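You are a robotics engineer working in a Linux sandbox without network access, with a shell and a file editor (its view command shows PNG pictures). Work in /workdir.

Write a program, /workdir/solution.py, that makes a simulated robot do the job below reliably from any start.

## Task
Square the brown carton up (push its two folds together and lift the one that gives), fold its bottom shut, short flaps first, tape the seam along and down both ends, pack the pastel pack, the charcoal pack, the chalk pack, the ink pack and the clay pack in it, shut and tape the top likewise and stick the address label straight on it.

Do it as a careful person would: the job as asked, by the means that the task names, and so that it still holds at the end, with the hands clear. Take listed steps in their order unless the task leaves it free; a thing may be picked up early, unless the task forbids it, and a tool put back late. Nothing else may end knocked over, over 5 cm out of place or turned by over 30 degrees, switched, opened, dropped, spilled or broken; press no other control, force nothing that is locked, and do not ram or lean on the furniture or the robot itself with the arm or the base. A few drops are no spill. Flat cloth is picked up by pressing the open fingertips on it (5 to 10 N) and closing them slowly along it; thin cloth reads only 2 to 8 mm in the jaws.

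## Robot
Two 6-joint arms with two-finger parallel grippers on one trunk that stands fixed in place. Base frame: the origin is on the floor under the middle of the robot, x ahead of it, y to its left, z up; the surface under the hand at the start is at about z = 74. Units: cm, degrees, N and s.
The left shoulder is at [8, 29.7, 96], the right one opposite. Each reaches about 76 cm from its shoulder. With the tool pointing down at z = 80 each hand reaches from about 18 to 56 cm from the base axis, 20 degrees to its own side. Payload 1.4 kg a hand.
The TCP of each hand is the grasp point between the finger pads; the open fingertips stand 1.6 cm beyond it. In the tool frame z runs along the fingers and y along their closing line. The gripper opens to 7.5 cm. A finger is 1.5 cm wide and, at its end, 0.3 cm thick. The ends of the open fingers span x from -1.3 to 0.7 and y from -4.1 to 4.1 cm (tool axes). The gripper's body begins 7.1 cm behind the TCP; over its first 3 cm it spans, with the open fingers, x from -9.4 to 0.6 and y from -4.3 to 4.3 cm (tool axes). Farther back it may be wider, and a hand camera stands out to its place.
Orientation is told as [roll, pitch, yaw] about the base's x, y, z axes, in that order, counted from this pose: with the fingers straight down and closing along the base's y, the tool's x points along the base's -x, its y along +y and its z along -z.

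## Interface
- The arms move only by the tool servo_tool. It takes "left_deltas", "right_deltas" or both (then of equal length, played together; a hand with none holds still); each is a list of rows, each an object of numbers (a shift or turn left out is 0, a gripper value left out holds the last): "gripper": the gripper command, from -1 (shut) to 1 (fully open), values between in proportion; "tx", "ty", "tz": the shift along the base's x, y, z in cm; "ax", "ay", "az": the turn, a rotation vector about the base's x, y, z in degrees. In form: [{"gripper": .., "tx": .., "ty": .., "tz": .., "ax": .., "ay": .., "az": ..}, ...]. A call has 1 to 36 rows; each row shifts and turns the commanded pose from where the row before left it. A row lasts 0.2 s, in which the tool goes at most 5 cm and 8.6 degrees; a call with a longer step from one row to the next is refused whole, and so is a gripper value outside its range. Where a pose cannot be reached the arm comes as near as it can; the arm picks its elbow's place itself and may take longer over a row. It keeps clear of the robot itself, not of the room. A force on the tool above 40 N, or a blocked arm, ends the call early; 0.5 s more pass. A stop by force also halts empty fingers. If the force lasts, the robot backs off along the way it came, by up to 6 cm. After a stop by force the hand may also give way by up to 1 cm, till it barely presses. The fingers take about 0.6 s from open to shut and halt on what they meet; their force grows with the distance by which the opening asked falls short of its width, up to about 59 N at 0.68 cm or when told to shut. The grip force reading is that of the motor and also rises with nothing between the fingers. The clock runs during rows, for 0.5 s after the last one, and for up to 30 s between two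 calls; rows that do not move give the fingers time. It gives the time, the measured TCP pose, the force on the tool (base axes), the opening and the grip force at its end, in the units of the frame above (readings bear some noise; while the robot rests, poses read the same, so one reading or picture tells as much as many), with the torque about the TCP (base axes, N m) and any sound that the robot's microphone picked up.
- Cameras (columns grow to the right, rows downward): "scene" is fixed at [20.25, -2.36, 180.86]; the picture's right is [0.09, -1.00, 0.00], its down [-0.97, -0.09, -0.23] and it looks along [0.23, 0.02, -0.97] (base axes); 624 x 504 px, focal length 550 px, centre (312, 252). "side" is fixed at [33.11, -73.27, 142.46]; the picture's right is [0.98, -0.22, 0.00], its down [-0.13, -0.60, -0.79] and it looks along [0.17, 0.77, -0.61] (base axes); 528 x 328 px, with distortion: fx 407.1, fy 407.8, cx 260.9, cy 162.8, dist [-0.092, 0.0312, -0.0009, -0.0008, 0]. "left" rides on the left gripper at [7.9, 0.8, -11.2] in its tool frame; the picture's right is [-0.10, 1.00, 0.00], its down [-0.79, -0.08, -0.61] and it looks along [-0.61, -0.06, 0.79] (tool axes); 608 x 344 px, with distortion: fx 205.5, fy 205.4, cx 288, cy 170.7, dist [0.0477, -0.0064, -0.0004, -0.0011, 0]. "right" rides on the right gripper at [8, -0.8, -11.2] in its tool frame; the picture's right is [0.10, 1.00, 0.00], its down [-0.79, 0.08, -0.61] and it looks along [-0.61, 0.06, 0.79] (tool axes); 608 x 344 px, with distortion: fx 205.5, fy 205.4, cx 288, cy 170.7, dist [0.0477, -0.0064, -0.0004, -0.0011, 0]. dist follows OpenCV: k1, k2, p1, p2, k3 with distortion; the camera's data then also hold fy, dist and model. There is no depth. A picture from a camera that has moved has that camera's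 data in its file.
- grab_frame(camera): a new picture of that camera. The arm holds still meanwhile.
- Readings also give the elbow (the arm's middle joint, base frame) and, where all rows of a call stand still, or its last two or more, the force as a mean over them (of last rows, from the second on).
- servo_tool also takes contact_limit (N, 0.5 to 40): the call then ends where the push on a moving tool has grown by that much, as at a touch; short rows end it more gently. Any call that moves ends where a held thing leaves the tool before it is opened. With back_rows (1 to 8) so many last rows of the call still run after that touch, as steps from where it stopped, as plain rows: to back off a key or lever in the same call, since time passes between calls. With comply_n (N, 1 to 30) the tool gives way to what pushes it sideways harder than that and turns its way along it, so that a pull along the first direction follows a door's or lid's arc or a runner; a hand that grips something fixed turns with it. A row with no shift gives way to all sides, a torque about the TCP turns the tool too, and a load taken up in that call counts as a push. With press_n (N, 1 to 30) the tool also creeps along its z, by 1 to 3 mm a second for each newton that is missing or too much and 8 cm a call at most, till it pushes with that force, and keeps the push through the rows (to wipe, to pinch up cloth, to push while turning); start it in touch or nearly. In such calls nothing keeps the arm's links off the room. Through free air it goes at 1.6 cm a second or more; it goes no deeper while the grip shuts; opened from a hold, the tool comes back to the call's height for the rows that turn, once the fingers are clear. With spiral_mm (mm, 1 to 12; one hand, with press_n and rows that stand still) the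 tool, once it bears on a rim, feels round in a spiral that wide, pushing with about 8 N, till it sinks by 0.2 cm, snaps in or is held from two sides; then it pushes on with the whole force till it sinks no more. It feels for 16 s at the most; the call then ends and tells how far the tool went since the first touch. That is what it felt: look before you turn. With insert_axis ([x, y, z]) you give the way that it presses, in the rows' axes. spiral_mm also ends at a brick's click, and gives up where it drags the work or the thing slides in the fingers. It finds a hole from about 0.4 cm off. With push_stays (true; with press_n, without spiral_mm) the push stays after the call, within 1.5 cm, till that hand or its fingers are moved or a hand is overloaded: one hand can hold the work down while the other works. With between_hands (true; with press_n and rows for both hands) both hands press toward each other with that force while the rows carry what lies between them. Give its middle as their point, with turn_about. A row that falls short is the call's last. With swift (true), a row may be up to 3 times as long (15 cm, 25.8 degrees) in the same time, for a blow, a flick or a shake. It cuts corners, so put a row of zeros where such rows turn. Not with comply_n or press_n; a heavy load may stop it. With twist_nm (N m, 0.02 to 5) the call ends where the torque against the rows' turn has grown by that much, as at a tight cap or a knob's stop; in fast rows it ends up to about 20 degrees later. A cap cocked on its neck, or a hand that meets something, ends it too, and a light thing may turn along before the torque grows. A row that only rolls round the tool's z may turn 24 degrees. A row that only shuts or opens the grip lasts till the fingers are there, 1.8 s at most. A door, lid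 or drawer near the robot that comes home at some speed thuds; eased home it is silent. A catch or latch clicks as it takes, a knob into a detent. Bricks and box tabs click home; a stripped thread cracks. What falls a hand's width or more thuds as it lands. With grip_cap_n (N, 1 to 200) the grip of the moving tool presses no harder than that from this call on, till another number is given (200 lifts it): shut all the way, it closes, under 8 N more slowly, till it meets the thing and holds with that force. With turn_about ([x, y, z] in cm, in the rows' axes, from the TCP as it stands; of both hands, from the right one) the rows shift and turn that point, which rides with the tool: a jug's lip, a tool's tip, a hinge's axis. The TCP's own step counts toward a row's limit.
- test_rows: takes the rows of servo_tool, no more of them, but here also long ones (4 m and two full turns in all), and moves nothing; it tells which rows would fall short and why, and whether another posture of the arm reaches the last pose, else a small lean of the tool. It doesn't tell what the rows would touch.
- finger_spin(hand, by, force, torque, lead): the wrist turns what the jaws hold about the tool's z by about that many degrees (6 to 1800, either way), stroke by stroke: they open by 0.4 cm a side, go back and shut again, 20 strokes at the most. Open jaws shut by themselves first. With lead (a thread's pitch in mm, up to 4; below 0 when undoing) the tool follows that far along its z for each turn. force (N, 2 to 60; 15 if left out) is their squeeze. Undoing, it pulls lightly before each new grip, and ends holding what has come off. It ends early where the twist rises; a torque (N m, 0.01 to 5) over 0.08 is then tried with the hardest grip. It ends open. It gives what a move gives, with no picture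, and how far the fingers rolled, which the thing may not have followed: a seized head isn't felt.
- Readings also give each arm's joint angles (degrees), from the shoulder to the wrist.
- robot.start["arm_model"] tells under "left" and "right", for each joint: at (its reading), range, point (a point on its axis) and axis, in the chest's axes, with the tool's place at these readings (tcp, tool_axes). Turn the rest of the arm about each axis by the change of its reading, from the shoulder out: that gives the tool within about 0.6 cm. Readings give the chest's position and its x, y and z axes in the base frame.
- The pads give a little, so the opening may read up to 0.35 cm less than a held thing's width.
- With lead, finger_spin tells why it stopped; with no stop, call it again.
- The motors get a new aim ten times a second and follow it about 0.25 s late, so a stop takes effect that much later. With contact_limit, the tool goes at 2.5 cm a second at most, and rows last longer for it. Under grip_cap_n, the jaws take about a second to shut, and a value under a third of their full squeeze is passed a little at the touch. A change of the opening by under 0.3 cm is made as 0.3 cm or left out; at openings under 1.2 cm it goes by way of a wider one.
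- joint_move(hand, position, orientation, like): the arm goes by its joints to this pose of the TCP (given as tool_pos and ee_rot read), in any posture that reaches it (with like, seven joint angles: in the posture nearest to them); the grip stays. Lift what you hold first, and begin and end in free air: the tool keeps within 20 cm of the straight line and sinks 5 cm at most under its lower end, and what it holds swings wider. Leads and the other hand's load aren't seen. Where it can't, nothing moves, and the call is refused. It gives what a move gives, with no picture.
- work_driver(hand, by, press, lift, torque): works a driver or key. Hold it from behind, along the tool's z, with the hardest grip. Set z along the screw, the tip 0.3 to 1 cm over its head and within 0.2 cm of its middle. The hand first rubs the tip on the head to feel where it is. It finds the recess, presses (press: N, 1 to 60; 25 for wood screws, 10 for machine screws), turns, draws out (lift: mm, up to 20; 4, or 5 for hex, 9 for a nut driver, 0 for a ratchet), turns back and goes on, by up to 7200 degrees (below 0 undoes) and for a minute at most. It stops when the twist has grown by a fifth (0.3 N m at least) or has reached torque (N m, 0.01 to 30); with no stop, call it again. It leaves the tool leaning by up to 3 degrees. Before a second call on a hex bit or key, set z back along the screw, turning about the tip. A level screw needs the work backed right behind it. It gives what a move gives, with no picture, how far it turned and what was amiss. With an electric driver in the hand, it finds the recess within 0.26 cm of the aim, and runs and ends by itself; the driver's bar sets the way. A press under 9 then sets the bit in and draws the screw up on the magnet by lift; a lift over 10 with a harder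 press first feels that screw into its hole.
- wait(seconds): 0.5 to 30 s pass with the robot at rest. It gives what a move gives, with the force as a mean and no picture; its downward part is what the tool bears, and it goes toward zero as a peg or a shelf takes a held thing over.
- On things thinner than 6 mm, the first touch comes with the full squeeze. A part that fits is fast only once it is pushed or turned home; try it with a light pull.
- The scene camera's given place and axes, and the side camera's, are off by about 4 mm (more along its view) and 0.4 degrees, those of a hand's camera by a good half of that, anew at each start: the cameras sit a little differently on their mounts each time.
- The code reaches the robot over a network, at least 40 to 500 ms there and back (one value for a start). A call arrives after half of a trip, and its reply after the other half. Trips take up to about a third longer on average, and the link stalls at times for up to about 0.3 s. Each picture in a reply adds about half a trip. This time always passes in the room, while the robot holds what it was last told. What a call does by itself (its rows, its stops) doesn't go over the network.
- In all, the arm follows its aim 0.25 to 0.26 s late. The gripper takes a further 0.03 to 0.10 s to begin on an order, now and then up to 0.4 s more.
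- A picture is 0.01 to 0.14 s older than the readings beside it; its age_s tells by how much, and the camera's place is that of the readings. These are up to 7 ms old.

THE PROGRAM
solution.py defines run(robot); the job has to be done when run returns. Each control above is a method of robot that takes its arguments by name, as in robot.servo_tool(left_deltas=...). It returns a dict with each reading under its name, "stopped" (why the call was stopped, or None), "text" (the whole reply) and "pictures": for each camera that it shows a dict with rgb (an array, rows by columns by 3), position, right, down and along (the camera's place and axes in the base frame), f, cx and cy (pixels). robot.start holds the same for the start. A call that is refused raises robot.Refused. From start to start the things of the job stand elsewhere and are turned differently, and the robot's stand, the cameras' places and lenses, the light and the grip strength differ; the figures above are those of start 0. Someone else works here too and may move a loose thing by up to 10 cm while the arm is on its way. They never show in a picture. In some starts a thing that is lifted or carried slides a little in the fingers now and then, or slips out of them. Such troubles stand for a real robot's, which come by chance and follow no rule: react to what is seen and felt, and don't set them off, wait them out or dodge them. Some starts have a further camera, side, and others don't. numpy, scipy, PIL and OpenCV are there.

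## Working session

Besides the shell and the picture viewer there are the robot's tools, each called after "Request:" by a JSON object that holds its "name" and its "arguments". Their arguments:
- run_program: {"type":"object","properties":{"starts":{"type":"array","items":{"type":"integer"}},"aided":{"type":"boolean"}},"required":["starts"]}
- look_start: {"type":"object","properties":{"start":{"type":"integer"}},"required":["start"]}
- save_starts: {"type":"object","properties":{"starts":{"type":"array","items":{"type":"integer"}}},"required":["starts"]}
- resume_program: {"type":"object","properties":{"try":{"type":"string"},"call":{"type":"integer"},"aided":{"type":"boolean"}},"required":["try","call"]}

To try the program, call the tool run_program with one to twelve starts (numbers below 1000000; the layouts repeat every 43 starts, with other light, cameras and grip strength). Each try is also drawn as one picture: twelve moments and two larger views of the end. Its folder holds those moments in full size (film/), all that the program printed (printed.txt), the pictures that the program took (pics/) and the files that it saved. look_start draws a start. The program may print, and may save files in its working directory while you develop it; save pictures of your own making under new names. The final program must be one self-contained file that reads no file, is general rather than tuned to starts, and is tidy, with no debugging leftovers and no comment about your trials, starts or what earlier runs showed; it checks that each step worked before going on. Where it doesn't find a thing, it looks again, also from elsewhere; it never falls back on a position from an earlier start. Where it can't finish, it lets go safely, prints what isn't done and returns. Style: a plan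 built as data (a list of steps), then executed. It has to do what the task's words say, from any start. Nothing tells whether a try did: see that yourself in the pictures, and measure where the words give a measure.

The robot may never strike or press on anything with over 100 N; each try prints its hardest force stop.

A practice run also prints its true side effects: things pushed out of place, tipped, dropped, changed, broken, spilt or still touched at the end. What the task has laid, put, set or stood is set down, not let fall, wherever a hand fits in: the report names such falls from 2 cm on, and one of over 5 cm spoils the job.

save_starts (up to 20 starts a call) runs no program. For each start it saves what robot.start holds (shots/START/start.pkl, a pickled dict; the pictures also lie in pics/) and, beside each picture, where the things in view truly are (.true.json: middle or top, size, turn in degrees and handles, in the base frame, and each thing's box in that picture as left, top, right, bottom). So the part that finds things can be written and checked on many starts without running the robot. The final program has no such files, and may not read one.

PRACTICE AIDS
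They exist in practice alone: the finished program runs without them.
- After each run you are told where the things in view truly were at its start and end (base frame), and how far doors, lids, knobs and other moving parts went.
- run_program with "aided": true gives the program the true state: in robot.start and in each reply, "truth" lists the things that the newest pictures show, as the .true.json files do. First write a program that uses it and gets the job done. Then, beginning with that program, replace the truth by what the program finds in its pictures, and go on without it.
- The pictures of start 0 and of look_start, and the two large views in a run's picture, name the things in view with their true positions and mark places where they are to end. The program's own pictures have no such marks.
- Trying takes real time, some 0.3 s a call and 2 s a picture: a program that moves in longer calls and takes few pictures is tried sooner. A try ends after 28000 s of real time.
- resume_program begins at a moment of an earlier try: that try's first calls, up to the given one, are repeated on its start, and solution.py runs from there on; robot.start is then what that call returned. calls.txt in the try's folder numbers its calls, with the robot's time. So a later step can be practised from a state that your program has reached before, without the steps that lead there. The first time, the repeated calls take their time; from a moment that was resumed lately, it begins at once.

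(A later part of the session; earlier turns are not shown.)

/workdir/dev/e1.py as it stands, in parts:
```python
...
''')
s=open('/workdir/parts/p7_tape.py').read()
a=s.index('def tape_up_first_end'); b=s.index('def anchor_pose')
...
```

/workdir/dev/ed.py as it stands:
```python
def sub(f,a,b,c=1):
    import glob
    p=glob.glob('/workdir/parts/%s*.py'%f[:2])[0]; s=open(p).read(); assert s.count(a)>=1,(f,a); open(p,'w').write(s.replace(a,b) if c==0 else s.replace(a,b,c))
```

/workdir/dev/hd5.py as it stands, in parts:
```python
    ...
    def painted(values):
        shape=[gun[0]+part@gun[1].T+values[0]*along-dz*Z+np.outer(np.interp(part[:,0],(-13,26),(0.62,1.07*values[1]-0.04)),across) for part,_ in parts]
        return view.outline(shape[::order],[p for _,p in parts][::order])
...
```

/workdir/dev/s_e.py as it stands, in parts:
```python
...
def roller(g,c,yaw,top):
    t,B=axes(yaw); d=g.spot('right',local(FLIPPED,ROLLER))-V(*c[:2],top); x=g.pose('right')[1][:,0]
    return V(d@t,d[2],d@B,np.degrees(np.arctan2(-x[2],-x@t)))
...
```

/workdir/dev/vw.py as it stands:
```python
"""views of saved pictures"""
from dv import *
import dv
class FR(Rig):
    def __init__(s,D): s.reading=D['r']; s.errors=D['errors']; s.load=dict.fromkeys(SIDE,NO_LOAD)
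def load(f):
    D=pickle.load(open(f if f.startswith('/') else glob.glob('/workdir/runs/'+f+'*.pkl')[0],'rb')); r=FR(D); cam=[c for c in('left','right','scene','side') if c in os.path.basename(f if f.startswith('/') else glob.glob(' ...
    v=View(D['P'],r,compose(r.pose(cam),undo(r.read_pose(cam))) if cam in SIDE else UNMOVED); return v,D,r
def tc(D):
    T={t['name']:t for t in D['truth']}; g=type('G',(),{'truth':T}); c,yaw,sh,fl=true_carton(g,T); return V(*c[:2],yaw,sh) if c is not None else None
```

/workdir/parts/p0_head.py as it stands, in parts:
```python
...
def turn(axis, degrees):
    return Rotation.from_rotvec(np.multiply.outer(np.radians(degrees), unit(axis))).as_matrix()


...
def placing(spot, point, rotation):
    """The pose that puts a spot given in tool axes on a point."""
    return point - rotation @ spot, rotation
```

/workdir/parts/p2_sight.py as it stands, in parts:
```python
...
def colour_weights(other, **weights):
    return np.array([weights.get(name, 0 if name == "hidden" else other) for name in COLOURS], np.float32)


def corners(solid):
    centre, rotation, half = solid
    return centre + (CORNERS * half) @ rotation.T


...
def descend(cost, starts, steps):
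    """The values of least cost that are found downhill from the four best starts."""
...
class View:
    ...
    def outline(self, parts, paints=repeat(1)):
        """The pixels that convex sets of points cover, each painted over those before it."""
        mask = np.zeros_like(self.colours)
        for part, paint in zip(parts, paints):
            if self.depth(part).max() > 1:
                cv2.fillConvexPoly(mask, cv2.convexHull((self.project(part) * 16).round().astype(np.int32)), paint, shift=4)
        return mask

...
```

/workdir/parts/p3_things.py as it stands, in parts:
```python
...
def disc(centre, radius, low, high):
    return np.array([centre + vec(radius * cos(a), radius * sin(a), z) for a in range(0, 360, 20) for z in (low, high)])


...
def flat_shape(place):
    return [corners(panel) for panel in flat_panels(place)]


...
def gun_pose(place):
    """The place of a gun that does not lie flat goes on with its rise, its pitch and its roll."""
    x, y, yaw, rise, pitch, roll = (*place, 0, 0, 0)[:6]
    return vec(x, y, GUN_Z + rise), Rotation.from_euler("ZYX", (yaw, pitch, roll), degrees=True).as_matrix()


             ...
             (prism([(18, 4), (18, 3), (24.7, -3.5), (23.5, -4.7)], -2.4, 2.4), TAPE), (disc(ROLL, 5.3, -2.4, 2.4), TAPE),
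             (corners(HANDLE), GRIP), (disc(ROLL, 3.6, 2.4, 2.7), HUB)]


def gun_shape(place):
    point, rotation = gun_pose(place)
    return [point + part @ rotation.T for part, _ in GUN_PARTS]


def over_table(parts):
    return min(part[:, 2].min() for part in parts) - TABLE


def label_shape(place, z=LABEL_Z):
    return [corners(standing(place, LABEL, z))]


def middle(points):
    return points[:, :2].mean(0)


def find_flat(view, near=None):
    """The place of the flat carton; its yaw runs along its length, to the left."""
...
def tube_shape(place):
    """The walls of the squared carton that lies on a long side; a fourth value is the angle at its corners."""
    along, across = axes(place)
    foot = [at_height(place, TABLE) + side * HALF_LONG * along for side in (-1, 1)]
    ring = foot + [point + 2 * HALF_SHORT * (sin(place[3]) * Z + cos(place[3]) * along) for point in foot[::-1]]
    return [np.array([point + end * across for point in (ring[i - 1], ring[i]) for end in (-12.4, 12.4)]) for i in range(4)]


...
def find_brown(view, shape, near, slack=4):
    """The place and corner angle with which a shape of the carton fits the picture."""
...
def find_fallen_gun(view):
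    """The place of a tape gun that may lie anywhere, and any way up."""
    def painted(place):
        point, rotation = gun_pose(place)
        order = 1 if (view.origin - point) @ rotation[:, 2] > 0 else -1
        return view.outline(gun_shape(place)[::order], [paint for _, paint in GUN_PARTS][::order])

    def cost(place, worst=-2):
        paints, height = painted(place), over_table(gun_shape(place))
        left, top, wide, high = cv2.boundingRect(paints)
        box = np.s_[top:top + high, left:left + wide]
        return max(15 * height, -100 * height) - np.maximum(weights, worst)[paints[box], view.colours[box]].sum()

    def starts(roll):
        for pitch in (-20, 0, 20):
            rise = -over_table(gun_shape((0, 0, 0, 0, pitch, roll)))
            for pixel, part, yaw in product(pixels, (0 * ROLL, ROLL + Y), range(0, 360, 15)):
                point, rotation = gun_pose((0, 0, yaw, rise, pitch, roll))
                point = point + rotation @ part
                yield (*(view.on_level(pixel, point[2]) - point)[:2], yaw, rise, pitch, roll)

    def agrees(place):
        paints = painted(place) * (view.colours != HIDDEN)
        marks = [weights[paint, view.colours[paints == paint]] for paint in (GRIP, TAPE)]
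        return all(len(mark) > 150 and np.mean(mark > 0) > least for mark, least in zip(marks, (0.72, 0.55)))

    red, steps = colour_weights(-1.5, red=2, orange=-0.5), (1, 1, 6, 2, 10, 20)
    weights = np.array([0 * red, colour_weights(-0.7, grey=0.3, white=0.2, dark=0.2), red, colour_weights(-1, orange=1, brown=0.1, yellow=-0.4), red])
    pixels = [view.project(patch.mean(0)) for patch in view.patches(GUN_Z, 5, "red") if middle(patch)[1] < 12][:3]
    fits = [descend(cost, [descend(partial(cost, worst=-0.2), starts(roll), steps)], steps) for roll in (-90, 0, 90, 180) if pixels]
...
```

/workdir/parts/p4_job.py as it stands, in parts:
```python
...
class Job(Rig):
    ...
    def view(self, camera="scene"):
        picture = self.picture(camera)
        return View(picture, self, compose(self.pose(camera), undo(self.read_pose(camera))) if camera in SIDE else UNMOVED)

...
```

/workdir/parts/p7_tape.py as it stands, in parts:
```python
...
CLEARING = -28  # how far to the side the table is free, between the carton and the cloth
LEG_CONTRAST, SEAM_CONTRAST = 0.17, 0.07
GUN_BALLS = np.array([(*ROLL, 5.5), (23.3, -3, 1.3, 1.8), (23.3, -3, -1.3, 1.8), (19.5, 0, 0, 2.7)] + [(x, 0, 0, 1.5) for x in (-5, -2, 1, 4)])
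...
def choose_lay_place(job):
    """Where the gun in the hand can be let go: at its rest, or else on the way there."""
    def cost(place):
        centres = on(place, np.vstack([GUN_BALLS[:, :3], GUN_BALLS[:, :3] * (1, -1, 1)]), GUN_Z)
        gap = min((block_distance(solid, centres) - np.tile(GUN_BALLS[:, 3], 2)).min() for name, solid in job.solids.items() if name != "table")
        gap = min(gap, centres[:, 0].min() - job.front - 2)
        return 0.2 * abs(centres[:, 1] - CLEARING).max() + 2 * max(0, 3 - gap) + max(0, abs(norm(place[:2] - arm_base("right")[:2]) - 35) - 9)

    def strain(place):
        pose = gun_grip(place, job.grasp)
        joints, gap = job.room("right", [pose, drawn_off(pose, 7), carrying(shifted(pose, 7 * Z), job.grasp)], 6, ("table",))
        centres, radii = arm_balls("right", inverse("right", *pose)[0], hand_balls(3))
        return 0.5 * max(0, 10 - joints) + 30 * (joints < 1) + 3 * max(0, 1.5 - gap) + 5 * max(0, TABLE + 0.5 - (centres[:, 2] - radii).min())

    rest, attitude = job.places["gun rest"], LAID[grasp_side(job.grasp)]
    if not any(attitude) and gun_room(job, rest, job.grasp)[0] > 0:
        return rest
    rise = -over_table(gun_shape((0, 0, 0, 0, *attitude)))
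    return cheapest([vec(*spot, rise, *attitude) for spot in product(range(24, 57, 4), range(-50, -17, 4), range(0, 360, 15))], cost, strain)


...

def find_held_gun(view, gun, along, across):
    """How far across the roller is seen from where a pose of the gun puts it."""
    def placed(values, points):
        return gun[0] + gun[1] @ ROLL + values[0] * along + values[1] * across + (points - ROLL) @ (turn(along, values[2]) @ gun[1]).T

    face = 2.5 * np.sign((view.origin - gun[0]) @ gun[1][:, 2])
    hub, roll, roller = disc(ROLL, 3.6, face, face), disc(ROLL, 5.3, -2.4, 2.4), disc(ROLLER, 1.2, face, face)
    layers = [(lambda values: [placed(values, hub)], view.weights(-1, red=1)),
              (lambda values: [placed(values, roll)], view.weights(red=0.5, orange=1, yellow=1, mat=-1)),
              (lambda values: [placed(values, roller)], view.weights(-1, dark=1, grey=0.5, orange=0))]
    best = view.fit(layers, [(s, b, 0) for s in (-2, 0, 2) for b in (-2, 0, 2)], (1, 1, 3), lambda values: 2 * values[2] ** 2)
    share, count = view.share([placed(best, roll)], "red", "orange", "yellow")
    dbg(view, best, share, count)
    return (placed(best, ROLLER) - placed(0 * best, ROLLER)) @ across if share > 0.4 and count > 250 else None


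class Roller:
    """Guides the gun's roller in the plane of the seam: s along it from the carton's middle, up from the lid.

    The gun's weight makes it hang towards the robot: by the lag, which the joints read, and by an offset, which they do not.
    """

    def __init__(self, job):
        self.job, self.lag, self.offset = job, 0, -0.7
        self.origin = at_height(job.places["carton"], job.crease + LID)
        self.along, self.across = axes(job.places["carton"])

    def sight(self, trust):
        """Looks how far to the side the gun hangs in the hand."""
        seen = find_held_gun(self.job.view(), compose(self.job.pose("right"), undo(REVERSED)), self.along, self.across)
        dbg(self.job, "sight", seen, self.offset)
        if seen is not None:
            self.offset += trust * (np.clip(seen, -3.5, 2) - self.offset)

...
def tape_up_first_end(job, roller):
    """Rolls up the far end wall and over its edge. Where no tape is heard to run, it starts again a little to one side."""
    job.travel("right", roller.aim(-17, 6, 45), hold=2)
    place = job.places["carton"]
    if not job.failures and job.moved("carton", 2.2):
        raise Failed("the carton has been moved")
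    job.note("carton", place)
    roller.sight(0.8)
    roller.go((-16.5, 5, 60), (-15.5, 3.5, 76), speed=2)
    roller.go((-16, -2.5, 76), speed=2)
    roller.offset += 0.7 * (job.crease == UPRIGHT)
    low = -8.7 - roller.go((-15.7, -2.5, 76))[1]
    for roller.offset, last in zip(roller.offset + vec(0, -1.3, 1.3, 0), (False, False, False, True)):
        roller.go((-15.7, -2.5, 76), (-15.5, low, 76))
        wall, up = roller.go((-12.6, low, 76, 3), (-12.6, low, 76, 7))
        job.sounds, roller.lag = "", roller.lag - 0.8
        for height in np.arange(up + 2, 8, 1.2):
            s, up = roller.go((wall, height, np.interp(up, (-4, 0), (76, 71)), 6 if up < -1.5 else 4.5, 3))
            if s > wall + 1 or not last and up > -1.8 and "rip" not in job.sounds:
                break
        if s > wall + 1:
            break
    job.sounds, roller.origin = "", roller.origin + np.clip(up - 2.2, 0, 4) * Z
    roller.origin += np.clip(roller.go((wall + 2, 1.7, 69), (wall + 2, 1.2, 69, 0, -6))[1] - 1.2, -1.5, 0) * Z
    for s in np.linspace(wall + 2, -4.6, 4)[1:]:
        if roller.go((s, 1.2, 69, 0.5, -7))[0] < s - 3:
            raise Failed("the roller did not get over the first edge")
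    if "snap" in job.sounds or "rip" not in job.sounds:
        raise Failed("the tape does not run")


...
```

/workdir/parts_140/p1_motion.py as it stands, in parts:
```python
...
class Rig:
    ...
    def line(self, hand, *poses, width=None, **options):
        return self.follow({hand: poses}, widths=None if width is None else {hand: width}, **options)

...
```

```bash
cd /workdir/dev; export OMP_NUM_THREADS=1; cp -r ../parts ../parts_146; cat > e.py <<'E'
from ed import sub
sub('p3','''             (corners(HANDLE), GRIP), (disc(ROLL, 3.6, 2.4, 2.7), HUB)]


def gun_shape(place):
    point, rotation = gun_pose(place)
    return [point + part @ rotation.T for part, _ in GUN_PARTS]


def over_table(parts):
    return min(part[:, 2].min() for part in parts) - TABLE
''','''             (corners(HANDLE), GRIP), (disc(ROLL, 3.6, 2.4, 2.7), HUB)]
RED = colour_weights(-1.5, red=2, orange=-0.5)
PAINT_WEIGHTS = np.array([0 * RED, colour_weights(-0.7, grey=0.3, white=0.2, dark=0.2), RED, colour_weights(-1, orange=1, brown=0.1, yellow=-0.4), RED])


def gun_shape(pose):
    return [pose[0] + part @ pose[1].T for part, _ in GUN_PARTS]


def gun_over_table(place):
    return min(part[:, 2].min() for part in gun_shape(gun_pose(place))) - TABLE


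def gun_marks(view, pose):
    """For the pixels round a gun in this pose, the paint that should show there, and how well the colour agrees."""
    order = 1 if (view.origin - pose[0]) @ pose[1][:, 2] > 0 else -1
    paints = view.outline(gun_shape(pose)[::order], [paint for _, paint in GUN_PARTS][::order])
    left, top, wide, high = cv2.boundingRect(paints)
    paints, colours = (image[top:top + high, left:left + wide] for image in (paints, view.colours))
    return paints * (colours != HIDDEN), PAINT_WEIGHTS[paints, colours]
''')
sub('p3','''    def painted(place):
        point, rotation = gun_pose(place)
        order = 1 if (view.origin - point) @ rotation[:, 2] > 0 else -1
        return view.outline(gun_shape(place)[::order], [paint for _, paint in GUN_PARTS][::order])

    def cost(place, worst=-2):
        paints, height = painted(place), over_table(gun_shape(place))
        left, top, wide, high = cv2.boundingRect(paints)
        box = np.s_[top:top + high, left:left + wide]
        return max(15 * height, -100 * height) - np.maximum(weights, worst)[paints[box], view.colours[box]].sum()
''','''    def cost(place, worst=-2):
        height = gun_over_table(place)
        return max(15 * height, -100 * height) - np.maximum(gun_marks(view, gun_pose(place))[1], worst).sum()
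''')
sub('p3','rise = -over_table(gun_shape((0, 0, 0, 0, pitch, roll)))','rise = -gun_over_table((0, 0, 0, 0, pitch, roll))')
sub('p3','''        paints = painted(place) * (view.colours != HIDDEN)
        marks = [weights[paint, view.colours[paints == paint]] for paint in (GRIP, TAPE)]
        return all(len(mark) > 150 and np.mean(mark > 0) > least for mark, least in zip(marks, (0.72, 0.55)))

    red, steps = colour_weights(-1.5, red=2, orange=-0.5), (1, 1, 6, 2, 10, 20)
    weights = np.array([0 * red, colour_weights(-0.7, grey=0.3, white=0.2, dark=0.2), red, colour_weights(-1, orange=1, brown=0.1, yellow=-0.4), red])
''','''        paints, marks = gun_marks(view, gun_pose(place))
        return all(np.sum(paints == paint) > 150 and np.mean(marks[paints == paint] > 0) > least for paint, least in ((GRIP, 0.72), (TAPE, 0.55)))

    steps = (1, 1, 6, 2, 10, 20)
''')
sub('p7','rise = -over_table(gun_shape((0, 0, 0, 0, *attitude)))','rise = -gun_over_table((0, 0, 0, 0, *attitude))')
s=open('/workdir/parts/p7_tape.py').read(); a=s.index('def find_held_gun'); b=s.index('class Roller')
sub('p7',s[a:b],'''def find_held_gun(view, gun, along, across):
    """How far across the roller is seen from where a pose of the gun puts it. Under its weight the gun swings about a point over its handle."""
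    def pose(values):
        pivot, swing = gun[0] - 13 * gun[1][:, 0], turn(np.cross(gun[1][:, 0], across), np.degrees((values[1] - 0.6) / (ROLLER[0] + 13)))
        return placing(-13 * X, pivot + values[0] * along + 0.6 * across - 0.45 * Z, swing @ gun[1])

    def cost(values):
        paints, marks = gun_marks(view, pose(values))
        return 10 * values[0] ** 2 + 3 * (values[1] - HANGING) ** 2 - marks[paints != STEEL].sum()

    best = descend(cost, product((-1, 0, 1), (-3, -1, 1)), (1, 1))
    paints, marks = gun_marks(view, pose(best))
    return best[1] if np.sum(paints == TAPE) > 250 and np.mean(marks[paints == TAPE] > 0) > 0.6 else None


''')
sub('p7','LEG_CONTRAST, SEAM','HANGING = -0.8  # how far across the roller commonly is from where the joints put it\nLEG_CONTRAST, SEAM')
sub('p7','job, 0, -0.7','job, 0, HANGING')
sub('p7','roller.sight(0.8)','roller.sight(0.9)')
sub('p7','roller.offset += 0.7 * (job.crease == UPRIGHT)','roller.offset += 0.3 * (job.crease == UPRIGHT)')
sub('p7','''        for height in np.arange(up + 2, 8, 1.2):
            s, up''','''        for height in np.arange(up + 2, 8, 1.2):
            below_edge = len(job.sounds)
            s, up''')
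sub('p7','''    job.sounds, roller.origin = "", roller.origin + np.clip(up - 2.2, 0, 4) * Z
''','''    over_edge, roller.origin = len(job.sounds), roller.origin + np.clip(up - 2.2, 0, 4) * Z
''')
sub('p7','''    for s in np.linspace(wall + 2, -4.6, 4)[1:]:
''','''    roller.sight(0.5)
    for s in np.linspace(wall + 2, -4.6, 4)[1:]:
''')
sub('p7','if "snap" in job.sounds or "rip" not in job.sounds:','if "snap" in job.sounds[over_edge:] or "rip" not in job.sounds[below_edge:]:')
E
python3 e.py; grep -n "over_table\|gun_shape" ../parts/* *.py | grep -v "^e.py" | cut -c1-160; cat ../parts/p5*
```

```text
../parts/p3_things.py:62:def gun_shape(pose):
../parts/p3_things.py:66:def gun_over_table(place):
../parts/p3_things.py:67:    return min(part[:, 2].min() for part in gun_shape(gun_pose(place))) - TABLE
../parts/p3_things.py:73:    paints = view.outline(gun_shape(pose)[::order], [paint for _, paint in GUN_PARTS][::order])
../parts/p3_things.py:184:        height = gun_over_table(place)
../parts/p3_things.py:189:            rise = -gun_over_table((0, 0, 0, 0, pitch, roll))
../parts/p7_tape.py:172:    rise = -gun_over_table((0, 0, 0, 0, *attitude))
g4.py:10:    for part in gun_shape(pl): cv2.polylines(im,[cv2.convexHull((v.project(part)@M[:,:2].T+M[:,2]).astype(np.int32))],True,(0,255,0) if p is not None e
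g5.py:5:for part in gun_shape((53.1,-48.1,147,0.6,0,180)): cv2.polylines(im,[cv2.convexHull(v.project(part).astype(np.int32))],True,(0,255,0),1)


# ---------------------------------------------------------------- squaring the carton and standing it up

JAWS, PITCH = 3.5, 15
SHUT_TIP, OUTER_TIP = vec(-0.3, 0, 1.6), vec(-0.3, JAWS / 2, 1.6)
FOLDING_YAW, TAPING_YAW = 105, 153


def fold_axes(hand, yaw, lean, pitch=0):
    """Tool axes for a fold. A hand that would lean towards the robot is pitched forward, to spare its wrist."""
    pitch = max(pitch, max(88 - yaw, 0) * max(lean - 30, 0) / 22)
    return turn(Z, yaw - 90) @ turn(X, -lean * SIDE[hand]) @ turn(Y, -pitch) @ DOWN


def notch(angle):
    """Where a corner of this angle lies between the half open fingers."""
    return vec(-0.3, 0, 1.6 - JAWS / 2 * cos(angle / 2) / sin(angle / 2))


def beside_folds(place, aside, up):
    along, across = axes(place)
    middle = at_height(place, TABLE + up) + aside * across
    return {hand: placing(SHUT_TIP, middle + 20 * side * along, fold_axes(hand, place[2], 32 * (side > 0))) for hand, side in SIDE.items()}


def fold_room(job, place, *ignore):
    """How cramped the hands are at the folds of the flat carton, and how far from their middle that is least."""
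    def cramp(aside):
        rooms = [job.room(hand, [pose, shifted(pose, 4 * Z)], 0, ("table", "carton", *ignore))
                 for hand, pose in beside_folds(place, aside, 0).items()]
        return sum(max(15 - joints, 0) / 3 + 3 * max(1.6 - gap, 0) for joints, gap in rooms) + 0.3 * abs(aside), aside

    return min(cramp(aside) for aside in (-3, -1.5, 0, 1.5, 3))


def cheapest(options, cost, further):
    """The option with the least sum of two costs; the further one is slow, and worked out only where it can matter."""
    best, least = None, np.inf
    for value, option in sorted(((cost(option), option) for option in options), key=lambda item: item[0]):
        if value < least and (total := value + further(option)) < least:
            best, least = option, total
    return best


def choose_flat_place(job, *ignore):
    """The place where the flat carton lies clear of the other things, with room for the hands at both its folds."""
    def cost(place):
        outline = np.vstack([footprint(place, (37.5, wide)) for wide in (12, 25)])
        return (0.15 * norm((place - job.places["flat"]) * (1, 1, 0.3)) + 0.1 * norm((place - (job.work[0], 0, 90)) * (1, 0.7, 0.5))
                + max(0, job.front + 11 - place[0]) + 3 * max(0, 1.5 - job.gap(outline, "carton", "body", *ignore, *PACKS))
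                + max(0, -min(block_distance(job.solids[name], outline).min() for name in PACKS)))

    places = [job.places["flat"]] + [vec(x, y, yaw) for x in range(34, 48, 2) for y in range(-9, 6, 2) for yaw in (84, 91, 98)]
    return cheapest(places, cost, lambda place: fold_room(job, place, *ignore)[0])


def slide_flat(job):
    """Slides the flat carton under two fingertips, where its folds are hard to get at."""
    def tips(place, up=0):
        points = {hand: on(place, (11 * side, aside, 1.2 + up), TABLE) for hand, side in SIDE.items()}
        return {hand: placing(TIP, point, leaning(heading(point - arm_base(hand)), 18)) for hand, point in points.items()}

    def press(place, push):
        job.follow({hand: [pushing(hand, pose, TIP, push - 5 * Z)] for hand, pose in tips(place).items()}, speed=1, hold=1)

    for _ in range(3):
        place = job.find("flat")
        goal, aside = choose_flat_place(job), np.clip(place[0] - 39, -6, 7)
        dbg(job, "flat goal", place, goal, vec(*fold_room(job, place)), vec(*fold_room(job, goal)))
        if fold_room(job, place)[0] < fold_room(job, goal)[0] + 1.2 and astray(place, goal) < 2:
            return
        for hand, pose in tips(place, 4).items():
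            job.travel(hand, pose, width=0, hold=1)
        if not job.moved("flat"):
            job.follow({hand: [pose] for hand, pose in tips(place).items()}, speed=1)
            press(place, 0 * Z)
            press(goal, 2 * unit(at_height(goal - place, 0) + 1e-6 * X))
            job.follow({hand: [job.pose(hand), shifted(job.pose(hand), 5 * Z)] for hand in SIDE}, speed=1.5)
            job.note("flat", goal)
            job.park(*SIDE)
            view = job.view()
            for name in PACKS:
                job.seek(view, name)


def reach_folds(job):
    """Sets the shut fingertips on the table beside the two folds. Tells how far from their middle they are."""
    for _ in range(3):
        aside = fold_room(job, job.places["flat"])[1]
        for hand, pose in beside_folds(job.places["flat"], aside, 7).items():
            job.travel(hand, pose, width=0, hold=1)
        if not job.moved("flat"):
            break
    for up, speed in ((2, 1.2), (-0.6, 0.3)):
        job.follow({hand: [shifted(pose, job.aim[hand][0] - job.pose(hand)[0])]
                    for hand, pose in beside_folds(job.places["flat"], aside, up).items()}, speed, hold=1)
    dbg(job, "touch", aside, fold_room(job, job.places["flat"])[0], [job.spot(hand, SHUT_TIP) for hand in SIDE], job.force("left"), job.force("right"))
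    if max(job.spot(hand, SHUT_TIP)[2] for hand in SIDE) > TABLE + 1.5:
        raise Failed("a fingertip found no room beside its fold")
    return aside


class Folds:
    """Pushes the flat carton's folds together between a fingertip of each hand."""

    def __init__(self, job, spot):
        self.job, self.spots, self.yaw = job, {"left": spot, "right": SHUT_TIP}, job.places["flat"][2]
        self.along = axes(job.places["flat"])[0]
        self.left = self.tip("left")
        self.right = at_height(self.left - 37.4 * self.along, self.tip("right")[2] + 0.1)

    def tip(self, hand):
        return self.job.spot(hand, self.spots[hand])

    def squeeze(self, force, lean, tilt=0, down=0):
        """Pushes with the left fold lifted to a tilt, and tells how far apart the fingertips are."""
        left = self.left - 37 * (1 - cos(tilt)) * self.along + 37 * sin(tilt) * Z
        push = force * unit(self.right - left)
        self.job.follow({"left": [bearing("left", self.spots["left"], left, fold_axes("left", self.yaw, lean), push - down * Z)],
                         "right": [self.pusher(-push)]}, speed=1, spin=3, hold=1)
        return norm(self.tip("left") - self.tip("right"))

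    def pusher(self, force):
        return bearing("right", SHUT_TIP, self.right, fold_axes("right", self.yaw, 0), force - Z)

    def buckle(self, lean, down):
        """Pushes ever harder while lifting the left fold. Tells whether it gave."""
        self.job.line("right", self.pusher(3 * self.along), speed=1, hold=1)
        gaps = [self.squeeze(7, lean, down=down)]
        dbg(self.job, "height", self.tip("left")[2] - self.left[2])
        self.left, self.right = self.tip("left"), self.tip("right")
        for force in range(8, 27, 3):
            gaps.append(self.squeeze(force, lean + 25, 18))
            if gaps[-1] < max(gaps) - 1:
                break
        dbg(self.job, "gaps", force, vec(*gaps), "truth")
        return 1 < max(gaps) - gaps[-1] < 3.5 and gaps[-1] < 37

    def lay_down(self, lean):
        self.squeeze(5, lean + 25, 18)
        self.left, self.right = self.left - 2 * self.along, self.right - 2 * self.along
        self.squeeze(4, lean, 1)
        self.left, self.right = self.left + 1.2 * self.along + 0.3 * Z, self.right - 0.8 * self.along
        self.squeeze(0, lean, 1)


def raise_tip(job, height):
    level = job.pose("left")[0][2] + height
    for _ in range(10):
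        if level - job.pose("left")[0][2] > 0.07:
            job.shift("left", Z * min(level - job.pose("left")[0][2] + 0.15, 0.5), hold=1)


def loosen(job, height):
    """Makes the creases give for the first time: a fingertip at this height has to meet the left fold at its very hinge."""
    raise_tip(job, height)
    folds = Folds(job, SHUT_TIP)
    gave = folds.buckle(32, 0 if height else 2)
    folds.lay_down(32)
    return gave


def straddle_fold(job, floor):
    """Brings the left hand's half open fingers over the left fold, the outer one just over the table."""
    tip = job.spot("left", SHUT_TIP)
    job.shift("left", 3 * Z)
    if job.seek(job.view(), "flat"):
        along = axes(job.places["flat"])[0]
        tip += (on(job.places["flat"], (20, 0, 0)) - tip) @ along * along
    over, down = (placing(OUTER_TIP, at_height(tip, floor + up), fold_axes("left", job.places["flat"][2], 15)) for up in (3, 0.2))
    job.line("left", over, width=JAWS, hold=2)
    job.line("left", shifted(down, job.aim["left"][0] - job.pose("left")[0]), speed=0.5, hold=1)
    job.settle("left", down[0], 0.15)
    dbg(job, "straddled", job.spot("left", OUTER_TIP)[2] - floor, "truth")


def wall_way(yaw, angle):
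    return cos(angle) * axes((0, 0, yaw))[0] + sin(angle) * Z


def lying_spot(job):
    return vec(min(job.work[0], job.front + 22.5), job.work[1], TABLE)


def on_corner(foot, yaw, angle, seat, push=None):
    """The left hand's aim with the lifted fold between its fingers, and its force; the right fold is at the foot."""
    corner = foot + 15.3 * wall_way(yaw, 0) + 22.2 * wall_way(yaw, angle)
    force = min(12, 0.15 * norm(foot - corner) / sin(angle)) * unit(foot - corner) if push is None else push * wall_way(yaw, angle + 90)
    force, share = force - seat * wall_way(yaw, angle), min(1, (angle - 35) / 45)
    rotation = fold_axes("left", yaw, min(60, 90 - angle / 2), PITCH * share)
    return bearing("left", (1 - share) * OUTER_TIP + share * notch(angle), corner, rotation, force), force


def open_up(job, aside):
    """Opens the buckled carton while sliding it to the work place. Tells where its right fold then is."""
    start, first = at_height(job.spot("right", SHUT_TIP), TABLE + 0.6), job.places["flat"][2]
    end = lying_spot(job) + vec(aside, -4, 0.6)
    lag, lead = 0 * Z, 0 * Z
    for angle, share, lean, up, seat, push in ((50, 0.2, 4, 0.2, 1, None), (65, 0.55, 15, 0.5, 1, None), (74, 0.8, 23, 0.8, 1, None),
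                                               (82, 1, 28, 1, 1, None), (88, 1, 30, 1, 3, 1.5)):
        foot, yaw = start + share * (end - start), first + share * (90 - first)
        aim, force = on_corner(foot + 0.7 * lag * (1, 1, 0), yaw, angle, seat, push)
        pusher = bearing("right", SHUT_TIP, foot + up * Z + lead, fold_axes("right", yaw, lean), (0.7 - force @ wall_way(yaw, 0)) * wall_way(yaw, 0) - 0.7 * Z)
        job.follow({"left": [aim], "right": [pusher]}, speed=1.5, spin=3)
        lag = job.spot("right", SHUT_TIP) - foot - up * Z
        lead = np.clip(lead - lag * (0, 0.3, 0.7), (0, -1, -0.3), (0, 2.5, 1))
        dbg(job, "opening", angle, lag, lead, "truth")
    foot = at_height(job.spot("right", SHUT_TIP), TABLE + 0.5)
    job.line("left", on_corner(foot, 90, 88, 3, 1.5)[0], speed=1.5)
    job.shift("right", 5 * Z - 6 * Y, speed=2)
    job.solids["carton"] = standing((foot[0] - aside, foot[1] + HALF_SHORT, 90), (16.5, 25, 22.8))
    job.park("right")
    return foot


def set_creases(job, foot):
    """Pushes the carton past square and onto a long side, and holds it there till its creases have set. It springs back to square."""
    def on_top(aside, z, angle, force):
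        return bearing("left", OUTER_TIP, at_height(foot - aside * Y, z), fold_axes("left", 90, 5 + angle / 2, PITCH), -force * Z)

    job.places["tube"] = vec(lying_spot(job)[0], foot[1] - 3, 90)
    job.line("left", *[on_corner(foot, 90, angle, 3, 1.5)[0] for angle in (105, 120, 132)], speed=2, spin=4)
    dbg(job, "leant", job.spot("left", notch(132)) - foot, "truth")
    for aside in (0, 2, 3.5, 4.5, 5, 6, 7, 8, 9):
        job.line("left", on_top(aside, job.spot("left", OUTER_TIP)[2] - 0.5, 45, 6), speed=1.2, spin=4, hold=1)
        dbg(job, "tipping", aside, job.spot("left", OUTER_TIP) - foot, job.force("left"))
        if job.spot("left", OUTER_TIP)[2] < TABLE + 12:
            break
    job.wait(20)
    tip = job.spot("left", OUTER_TIP)
    dbg(job, "bent", tip - foot, "truth")
    rising = [on_top(10.7 + (foot[1] - tip[1] - 10.7) * cos(angle) / cos(45), max(foot[2] + 15.3 * sin(angle), tip[2]), angle, force)
              for angle, force in ((60, 2), (75, 0), (90, 0))]
    job.line("left", *rising, shifted(rising[-1], 5 * Z), speed=1.5, hold=2)
    job.note("tube", vec(lying_spot(job)[0], tip[1], 90))
    if tip[2] < TABLE + 9:
        raise Failed("the carton got away while its creases were bent")


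def square(job):
    if "tube" in job.places and job.seek(job.view(), "tube"):
        return
    for height in (0, 0.3, 0.45):
        slide_flat(job)
        aside = reach_folds(job)
        floor = job.spot("left", SHUT_TIP)[2]
        job.loosened = job.loosened or loosen(job, height)
        if job.loosened:
            straddle_fold(job, floor)
            folds = Folds(job, OUTER_TIP)
            if folds.buckle(15, 0):
                set_creases(job, open_up(job, aside))
                job.find("tube")
                return
            folds.lay_down(15)
            job.loosened = False
        job.follow({hand: [shifted(job.aim[hand], 7 * Z)] for hand in SIDE})
    raise Failed("neither fold gave")


def flap_pinch(centre, yaw, tipped, lead, depth):
    """The pose that holds the upper flap of the lying carton when that is tipped up by an angle."""
    body = turn(Z, yaw - 90) @ turn(Y, tipped)
    flap = body @ turn(Y, lead)
    return placing(TIP, centre + body @ vec(-4.7, 2.5, 7.5) - (FLAP - depth) * flap[:, 0], flap @ turn(Z, -48) @ frame(X, Y))


def stand_up(job):
    """Takes the carton by a bottom flap and stands it on its top flaps."""
    def entering(depth, lead, up):
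        point, rotation = flap_pinch(centre, yaw, 0, 0, depth)
        return placing(TIP, point + rotation @ TIP + up * Z, turn(axes(place)[0], lead) @ rotation)

    job.park("right")
    if "carton" in job.places and not job.seek(job.view(), "tube"):
        job.find("carton")
        return
    for _ in range(3):
        place = job.places["tube"]
        centre, yaw = at_height(place, TABLE + HALF_SHORT + 0.1) + 2 * HALF_SHORT * cos(place[3]) * axes(place)[0], place[2]
        job.travel("left", entering(-3, 25, 2), width=OPEN, hold=1)
        if not job.moved("tube", 2):
            break
    for depth in (3.6, 2.6):
        job.line("left", entering(depth, 20, 0.7), speed=1.5, hold=1)
        job.grip("left", 0, grip_cap_n=200)
        dbg(job, "pinched", job.width("left"), "truth")
        if 0.1 < job.width("left") < 1:
            break
        job.grip("left", OPEN)
    else:
        job.line("left", entering(-3, 25, 2), speed=1.5)
        raise Failed("the fingers missed the flap")
    job.places["carton"], path = vec(*job.work, FOLDING_YAW), []
    for tipped in range(10, 91, 8):
        share = np.interp(tipped, (16, 70), (0, 1))
        at = at_height(centre + share * (at_height(job.work, 0) - centre), TABLE + 2.5 + 12.5 * sin(tipped) + HALF_SHORT * cos(tipped))
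        path.append(flap_pinch(at, yaw + share * (FOLDING_YAW - yaw), tipped, np.interp(tipped, (10, 45, 90), (15, 5, 10)), depth))
    job.line("left", *path, speed=2.5, spin=5, hold=2)
    dbg(job, "hung", "truth")
    stood = at_height(job.work, 86.4)
    job.line("left", flap_pinch(stood + 0.2 * Z, FOLDING_YAW, 90, 4, depth), flap_pinch(stood, FOLDING_YAW, 90, 0, depth), speed=1, spin=3, hold=1)
    job.grip("left", 3.75)
    job.line("left", flap_pinch(stood, FOLDING_YAW, 90, 0, -2.5), speed=2, hold=1)
    job.note("carton", job.places["carton"])
    job.find("carton")
```

```bash
cd /workdir/dev; export OMP_NUM_THREADS=1; cat > ft.py <<'E'
from vw import *
import re
res=[]
for f in sorted(glob.glob('/workdir/runs/13[6-9]_start*/log.txt')):
    run=f.split('/')[-2]; T=open(f).read(); want=[int(m[1]) for m in re.finditer(r'\[(\d+) t\d+\] seek tube \[',T)]
    P=sorted(glob.glob('/workdir/runs/%s/p*_s0[67]_scene.pkl'%run)); line=[]
    for i,p in enumerate(P):
        D=pickle.load(open(p,'rb'))
        if D['n'] not in want and i: continue
        v,D,r=load(p); near=D['places'].get('tube',D['places']['flat'])
        place, flat = find_brown(v, tube_shape, near, 0.5), find_flat(v, near); w=v.weights(brown=1,mat=-1)
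        a=(w*v.outline(tube_shape(place))).sum() if place is not None and abs(place[3]-90)<25 else 0; b=(w*v.outline(flat_shape(flat))).sum() if flat is not None else 0
        line.append('%s %.2f'%('T' if D['n'] in want else 'F',b/max(a,b/9,1)))
    print(run,*line,flush=True)
E
time python3 ft.py
```

```text
136_start3 F 9.00 T 0.89 T 0.86
136_start30 F 9.00 T 0.00 T 0.88
136_start37 F 9.00 T 0.00 T 0.00
136_start43 F 9.00 T 0.00 T 0.00
136_start48 F 9.00 T 0.00 T 0.88
136_start52 F 9.00 T 0.00 T 0.00
136_start55 F 9.00 T 0.00 T 0.00
136_start57 F 9.00 T 0.00 T 0.00
136_start60 F 9.00 T 0.00 T 0.00
136_start7 F 1.15 T 0.00 T 0.00
136_start78 F 9.00 T 0.00 T 0.00
136_start79 F 9.00 T 0.96 T 0.93
137_start3 F 9.00 T 0.00 T 0.87
137_start37 F 9.00 T 0.00 T 0.00
137_start44 F 9.00 T 0.00 T 0.85
137_start47 F 9.00 T 0.00 T 0.00
137_start49 F 9.00 T 0.72 T 0.00
137_start51 F 9.00 T 0.89 T 0.87
137_start54 F 9.00 T 0.00 T 0.89
137_start56 F 9.00 T 0.00 T 0.00
137_start58 F 9.00 T 0.00 T 0.89
137_start60 F 9.00 T 0.00 T 0.00
137_start61 F 9.00 T 0.00 T 0.92
137_start7 F 1.15 T 0.00 T 0.00
138_start62 F 9.00 T 0.97 T 0.92
138_start63 F 9.00 T 0.00 T 0.00
138_start65 F 9.00 T 0.00 T 0.85
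138_start66 F 9.00 T 0.91 T 0.89
138_start67 F 9.00 T 0.00 T 0.00
138_start68 F 9.00 T 0.00 T 0.00
138_start70 F 9.00 T 0.00 T 0.00
138_start71 F 9.00 T 0.00 T 0.00
138_start72 F 9.00 T 0.00 T 0.00
138_start74 F 9.00 T 0.00 T 0.00
138_start75 F 9.00 T 0.00 T 0.00
138_start76 F 1.24 T 0.00 T 0.92
139_start108 F 9.00 T 0.00 T 0.00
139_start109 F 9.00 T 0.00 T 0.87
139_start110 F 9.00 T 0.00 T 0.00
139_start113 F 9.00 T 0.00 T 0.00
139_start45 F 9.00 T 0.94 T 0.90
139_start46 F 9.00 T 0.97 T 0.91
139_start50 F 9.00 T 0.00 T 0.00
139_start59 F 9.00 T 0.00 T 0.00
139_start73 F 9.00 T 0.00 T 0.88
139_start77 F 9.00 T 0.00 T 0.00
139_start81 F 9.00 T 0.00 T 0.00
139_start82 F 9.00 T 0.00 T 0.00
real	1m29.648s
user	1m27.121s
sys	0m1.698s
```

```bash
cd /workdir/dev; export OMP_NUM_THREADS=1; cat ../parts/p1* | sed -n '/^def hand_balls/,/^class Rig/p'; grep -h "seek gun\|gun taken" ../runs/146_start51/log.txt | cut -c1-170; cat drop.py
```

```text
def hand_balls(width):
    """Balls (x, y, z, radius) in tool axes that fill the gripper and its camera."""
    finger = [(-0.3, 0.2, 1.0, 0.6), (-0.6, 0.3, -0.8, 1.0), (-2.2, 0.3, -1.0, 0.7), (-0.8, 0.7, -3.2, 1.3),
              (-3.8, 0.5, -3.4, 1.2), (-1.0, 0.9, -5.8, 1.5), (-4.0, 0.8, -5.8, 1.5), (-6.6, 0.6, -6.0, 1.3)]
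    balls = [(x, s * (y + width / 2), z, r) for x, y, z, r in finger for s in (-1, 1)]
    balls += [(x, y, -8.8, 1.8) for x in (-1.2, -4.4, -7.6) for y in (-3, 0, 3)]
    balls += [(-4.4, 0, -12.5, 3.3), (1.5, 0, -12, 1.0), (4.5, 0, -12, 1.0), (8.5, 0, -12.2, 2.0)]
    return np.array(balls)


def arm_balls(hand, q, balls):
    """Centres (..., n, 3) and radii (n) of the balls of a whole arm."""
    point, rotation, (shoulder, elbow, wrist, root) = forward(hand, q)
    motor = root + 5.2 * np.cross(unit(root - wrist), unit(np.cross(Z, wrist - arm_base(hand))))
    links = [elbow + f * (wrist - elbow) for f in (0, 0.25, 0.5, 0.75, 1)] + [root, motor, (shoulder + elbow) / 2]
    tool = point[..., None, :] + balls[:, :3] @ np.swapaxes(rotation, -1, -2)
    return np.concatenate([np.stack(links, -2), tool], -2), np.r_[5, 4, 3.6, 3.6, 4, 4, 3.4, 4.5, balls[:, 3]]


def block(centre, half, rotation=np.eye(3)):
    return vec(*centre), rotation, vec(*half)


def block_distance(solid, points):
    centre, rotation, half = solid
    d = np.abs((points - centre) @ rotation) - half
    return norm(np.maximum(d, 0)) + np.minimum(d.max(-1), 0)


BODY = {"body plate": block((-4, 0, 82.5), (20.5, 45, 3.7)), "body mast": block((-4.4, 0, 130), (2.5, 2.5, 45)),
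        **{f"body {hand}": block(arm_base(hand) - 4 * Z, (5, 4.5, 7.2)) for hand in SIDE}}


def body_gap(hand, q, balls):
    """The least gap between an arm and the robot's body, or between its hand and its own upper arm."""
    centres, radii = arm_balls(hand, q, balls)
    shoulder, elbow = (point[..., None, :] for point in forward(hand, q)[2][:2])
    tool = centres[..., -len(balls):, :] - shoulder
    share = np.clip((tool * (elbow - shoulder)).sum(-1, keepdims=True) / UPPER_ARM ** 2, 0, 1)
    gaps = [block_distance(solid, centres) - radii for solid in BODY.values()]
    return np.concatenate(gaps + [norm(tool - share * (elbow - shoulder)) - balls[:, 3] - 3.3], -1).min(-1)


def part_way(a, b, share):
    return a[0] + share * (b[0] - a[0]), Rotation.from_rotvec(share * turn_between(a[1], b[1]), degrees=True).as_matrix() @ a[1]


def paced(hand, way):
    """A pose for each row of a way through four sets of joint angles, slower at its ends."""
    f = np.linspace(0, 3, 241)
    q = np.array([np.interp(f, range(4), joint) for joint in way.T]).T
    points, rotations, _ = forward(hand, q)
    spins = Rotation.from_matrix(rotations[1:] @ np.swapaxes(rotations[:-1], 1, 2)).magnitude()
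    rows = np.max([norm(np.diff(points, axis=0)) / 4.6, np.degrees(spins) / 8, np.abs(np.diff(q, axis=0)).max(1) / 10], 0)
    rows = np.r_[0, np.cumsum(rows * np.interp(f[1:], (0, 0.3, 2.6, 3), (1.6, 1, 1, 1.8)) + 1e-6)]
    marks = np.interp(np.linspace(0, rows[-1], int(rows[-1]) + 2)[1:], rows, f)
    return list(zip(*forward(hand, np.array([np.interp(marks, range(4), joint) for joint in way.T]).T)[:2]))


class Rig:
[3 t7] seek gun None 
[7 t7] seek gun None 
[8 t7] seek gun None 
[9 t7] seek gun None 
[11 t20] seek gun [ 28.  -35.5  -1. ] err [-2.3  0.4  1. ]
[31 t57] seek gun [ 29.9 -36.9  -0.9] err [-0.4 -1.   1.1]
[37 t65] gun taken 2.2 [ 1.5  0.  -0.8] [ 0.  0. -1.] [-1.  0.  0.] [-0.4  0.1 -0.4] 
[45 t83] seek gun [ 36.3 -28.5  45.1   9.6  20.1 -81.6] 
[52 t99] gun taken 4.5 [ 3.5  0.8 -0. ] [ 0.3  1.  -0. ] [-1.   0.3 -0. ] [-0.2 -0.  -0.4] 
[59 t109] seek gun [ 37.3 -27.6  44.6  11.3  29.4 -83. ] 
[64 t122] gun taken 4.6 [ 3.5  0.8 -0. ] [ 0.5  0.9 -0. ] [-0.9  0.5 -0. ] [ 0. -0. -0.] 
import sys; sys.path.insert(0,'/workdir/dev')
from dv import *
import dv
def run(robot):
    with logged():
        g=DRig(robot); S=int(os.getcwd().split('start')[-1]); rng=np.random.default_rng(S+SEED)
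        g.peek=('gun',)
        survey(g); calibrate(g,'right'); g.places['gun rest']=choose_gun_place(g)
        for k in range(1):
            print('===== drop',k); g.tag='d%d'%k; g.failures=0
            take_gun(g,PLAIN)
            # throw it over: hold it on edge, a hand's width up, and let go
            best=max(((V(x,y,yaw,12,0,r)) for x in(36,42,48) for y in(-22,-28,-34) for yaw in range(0,360,20) for r in [(-1)**S*(85,97,110)[S%3]]),key=lambda p:min(8,*g.room('right',[gun_grip(p,PLAIN)],3))-max(0,g.front+3-on(p,ROLLER)[0])+rng.random())
            g.travel('right',gun_grip(best,PLAIN)); g.line('right',g.aim['right'],width=7.5,hold=3,may_stop=True); g.hold('right',None); g.line('right',backed(g.aim['right'],6),may_stop=True); g.shift('right',8*Z,may_stop=True); g.note('gun',best-V(0,0,0,8,0,0)); g.park('right')
            g.note('carton',V(*g.work,TAPING_YAW,90))
            for t in (1,2):
                g.failures=t; tr=attempt(g,'rest',rest_gun)
                if tr is None: break
                attempt(g,'let go',let_go)
            g.call('grab_frame',camera='right'); print('RESULT',k,t,tr,g.truth['red tape gun'],g.places['gun rest'])
            if tr is not None: break
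SEED=0
```

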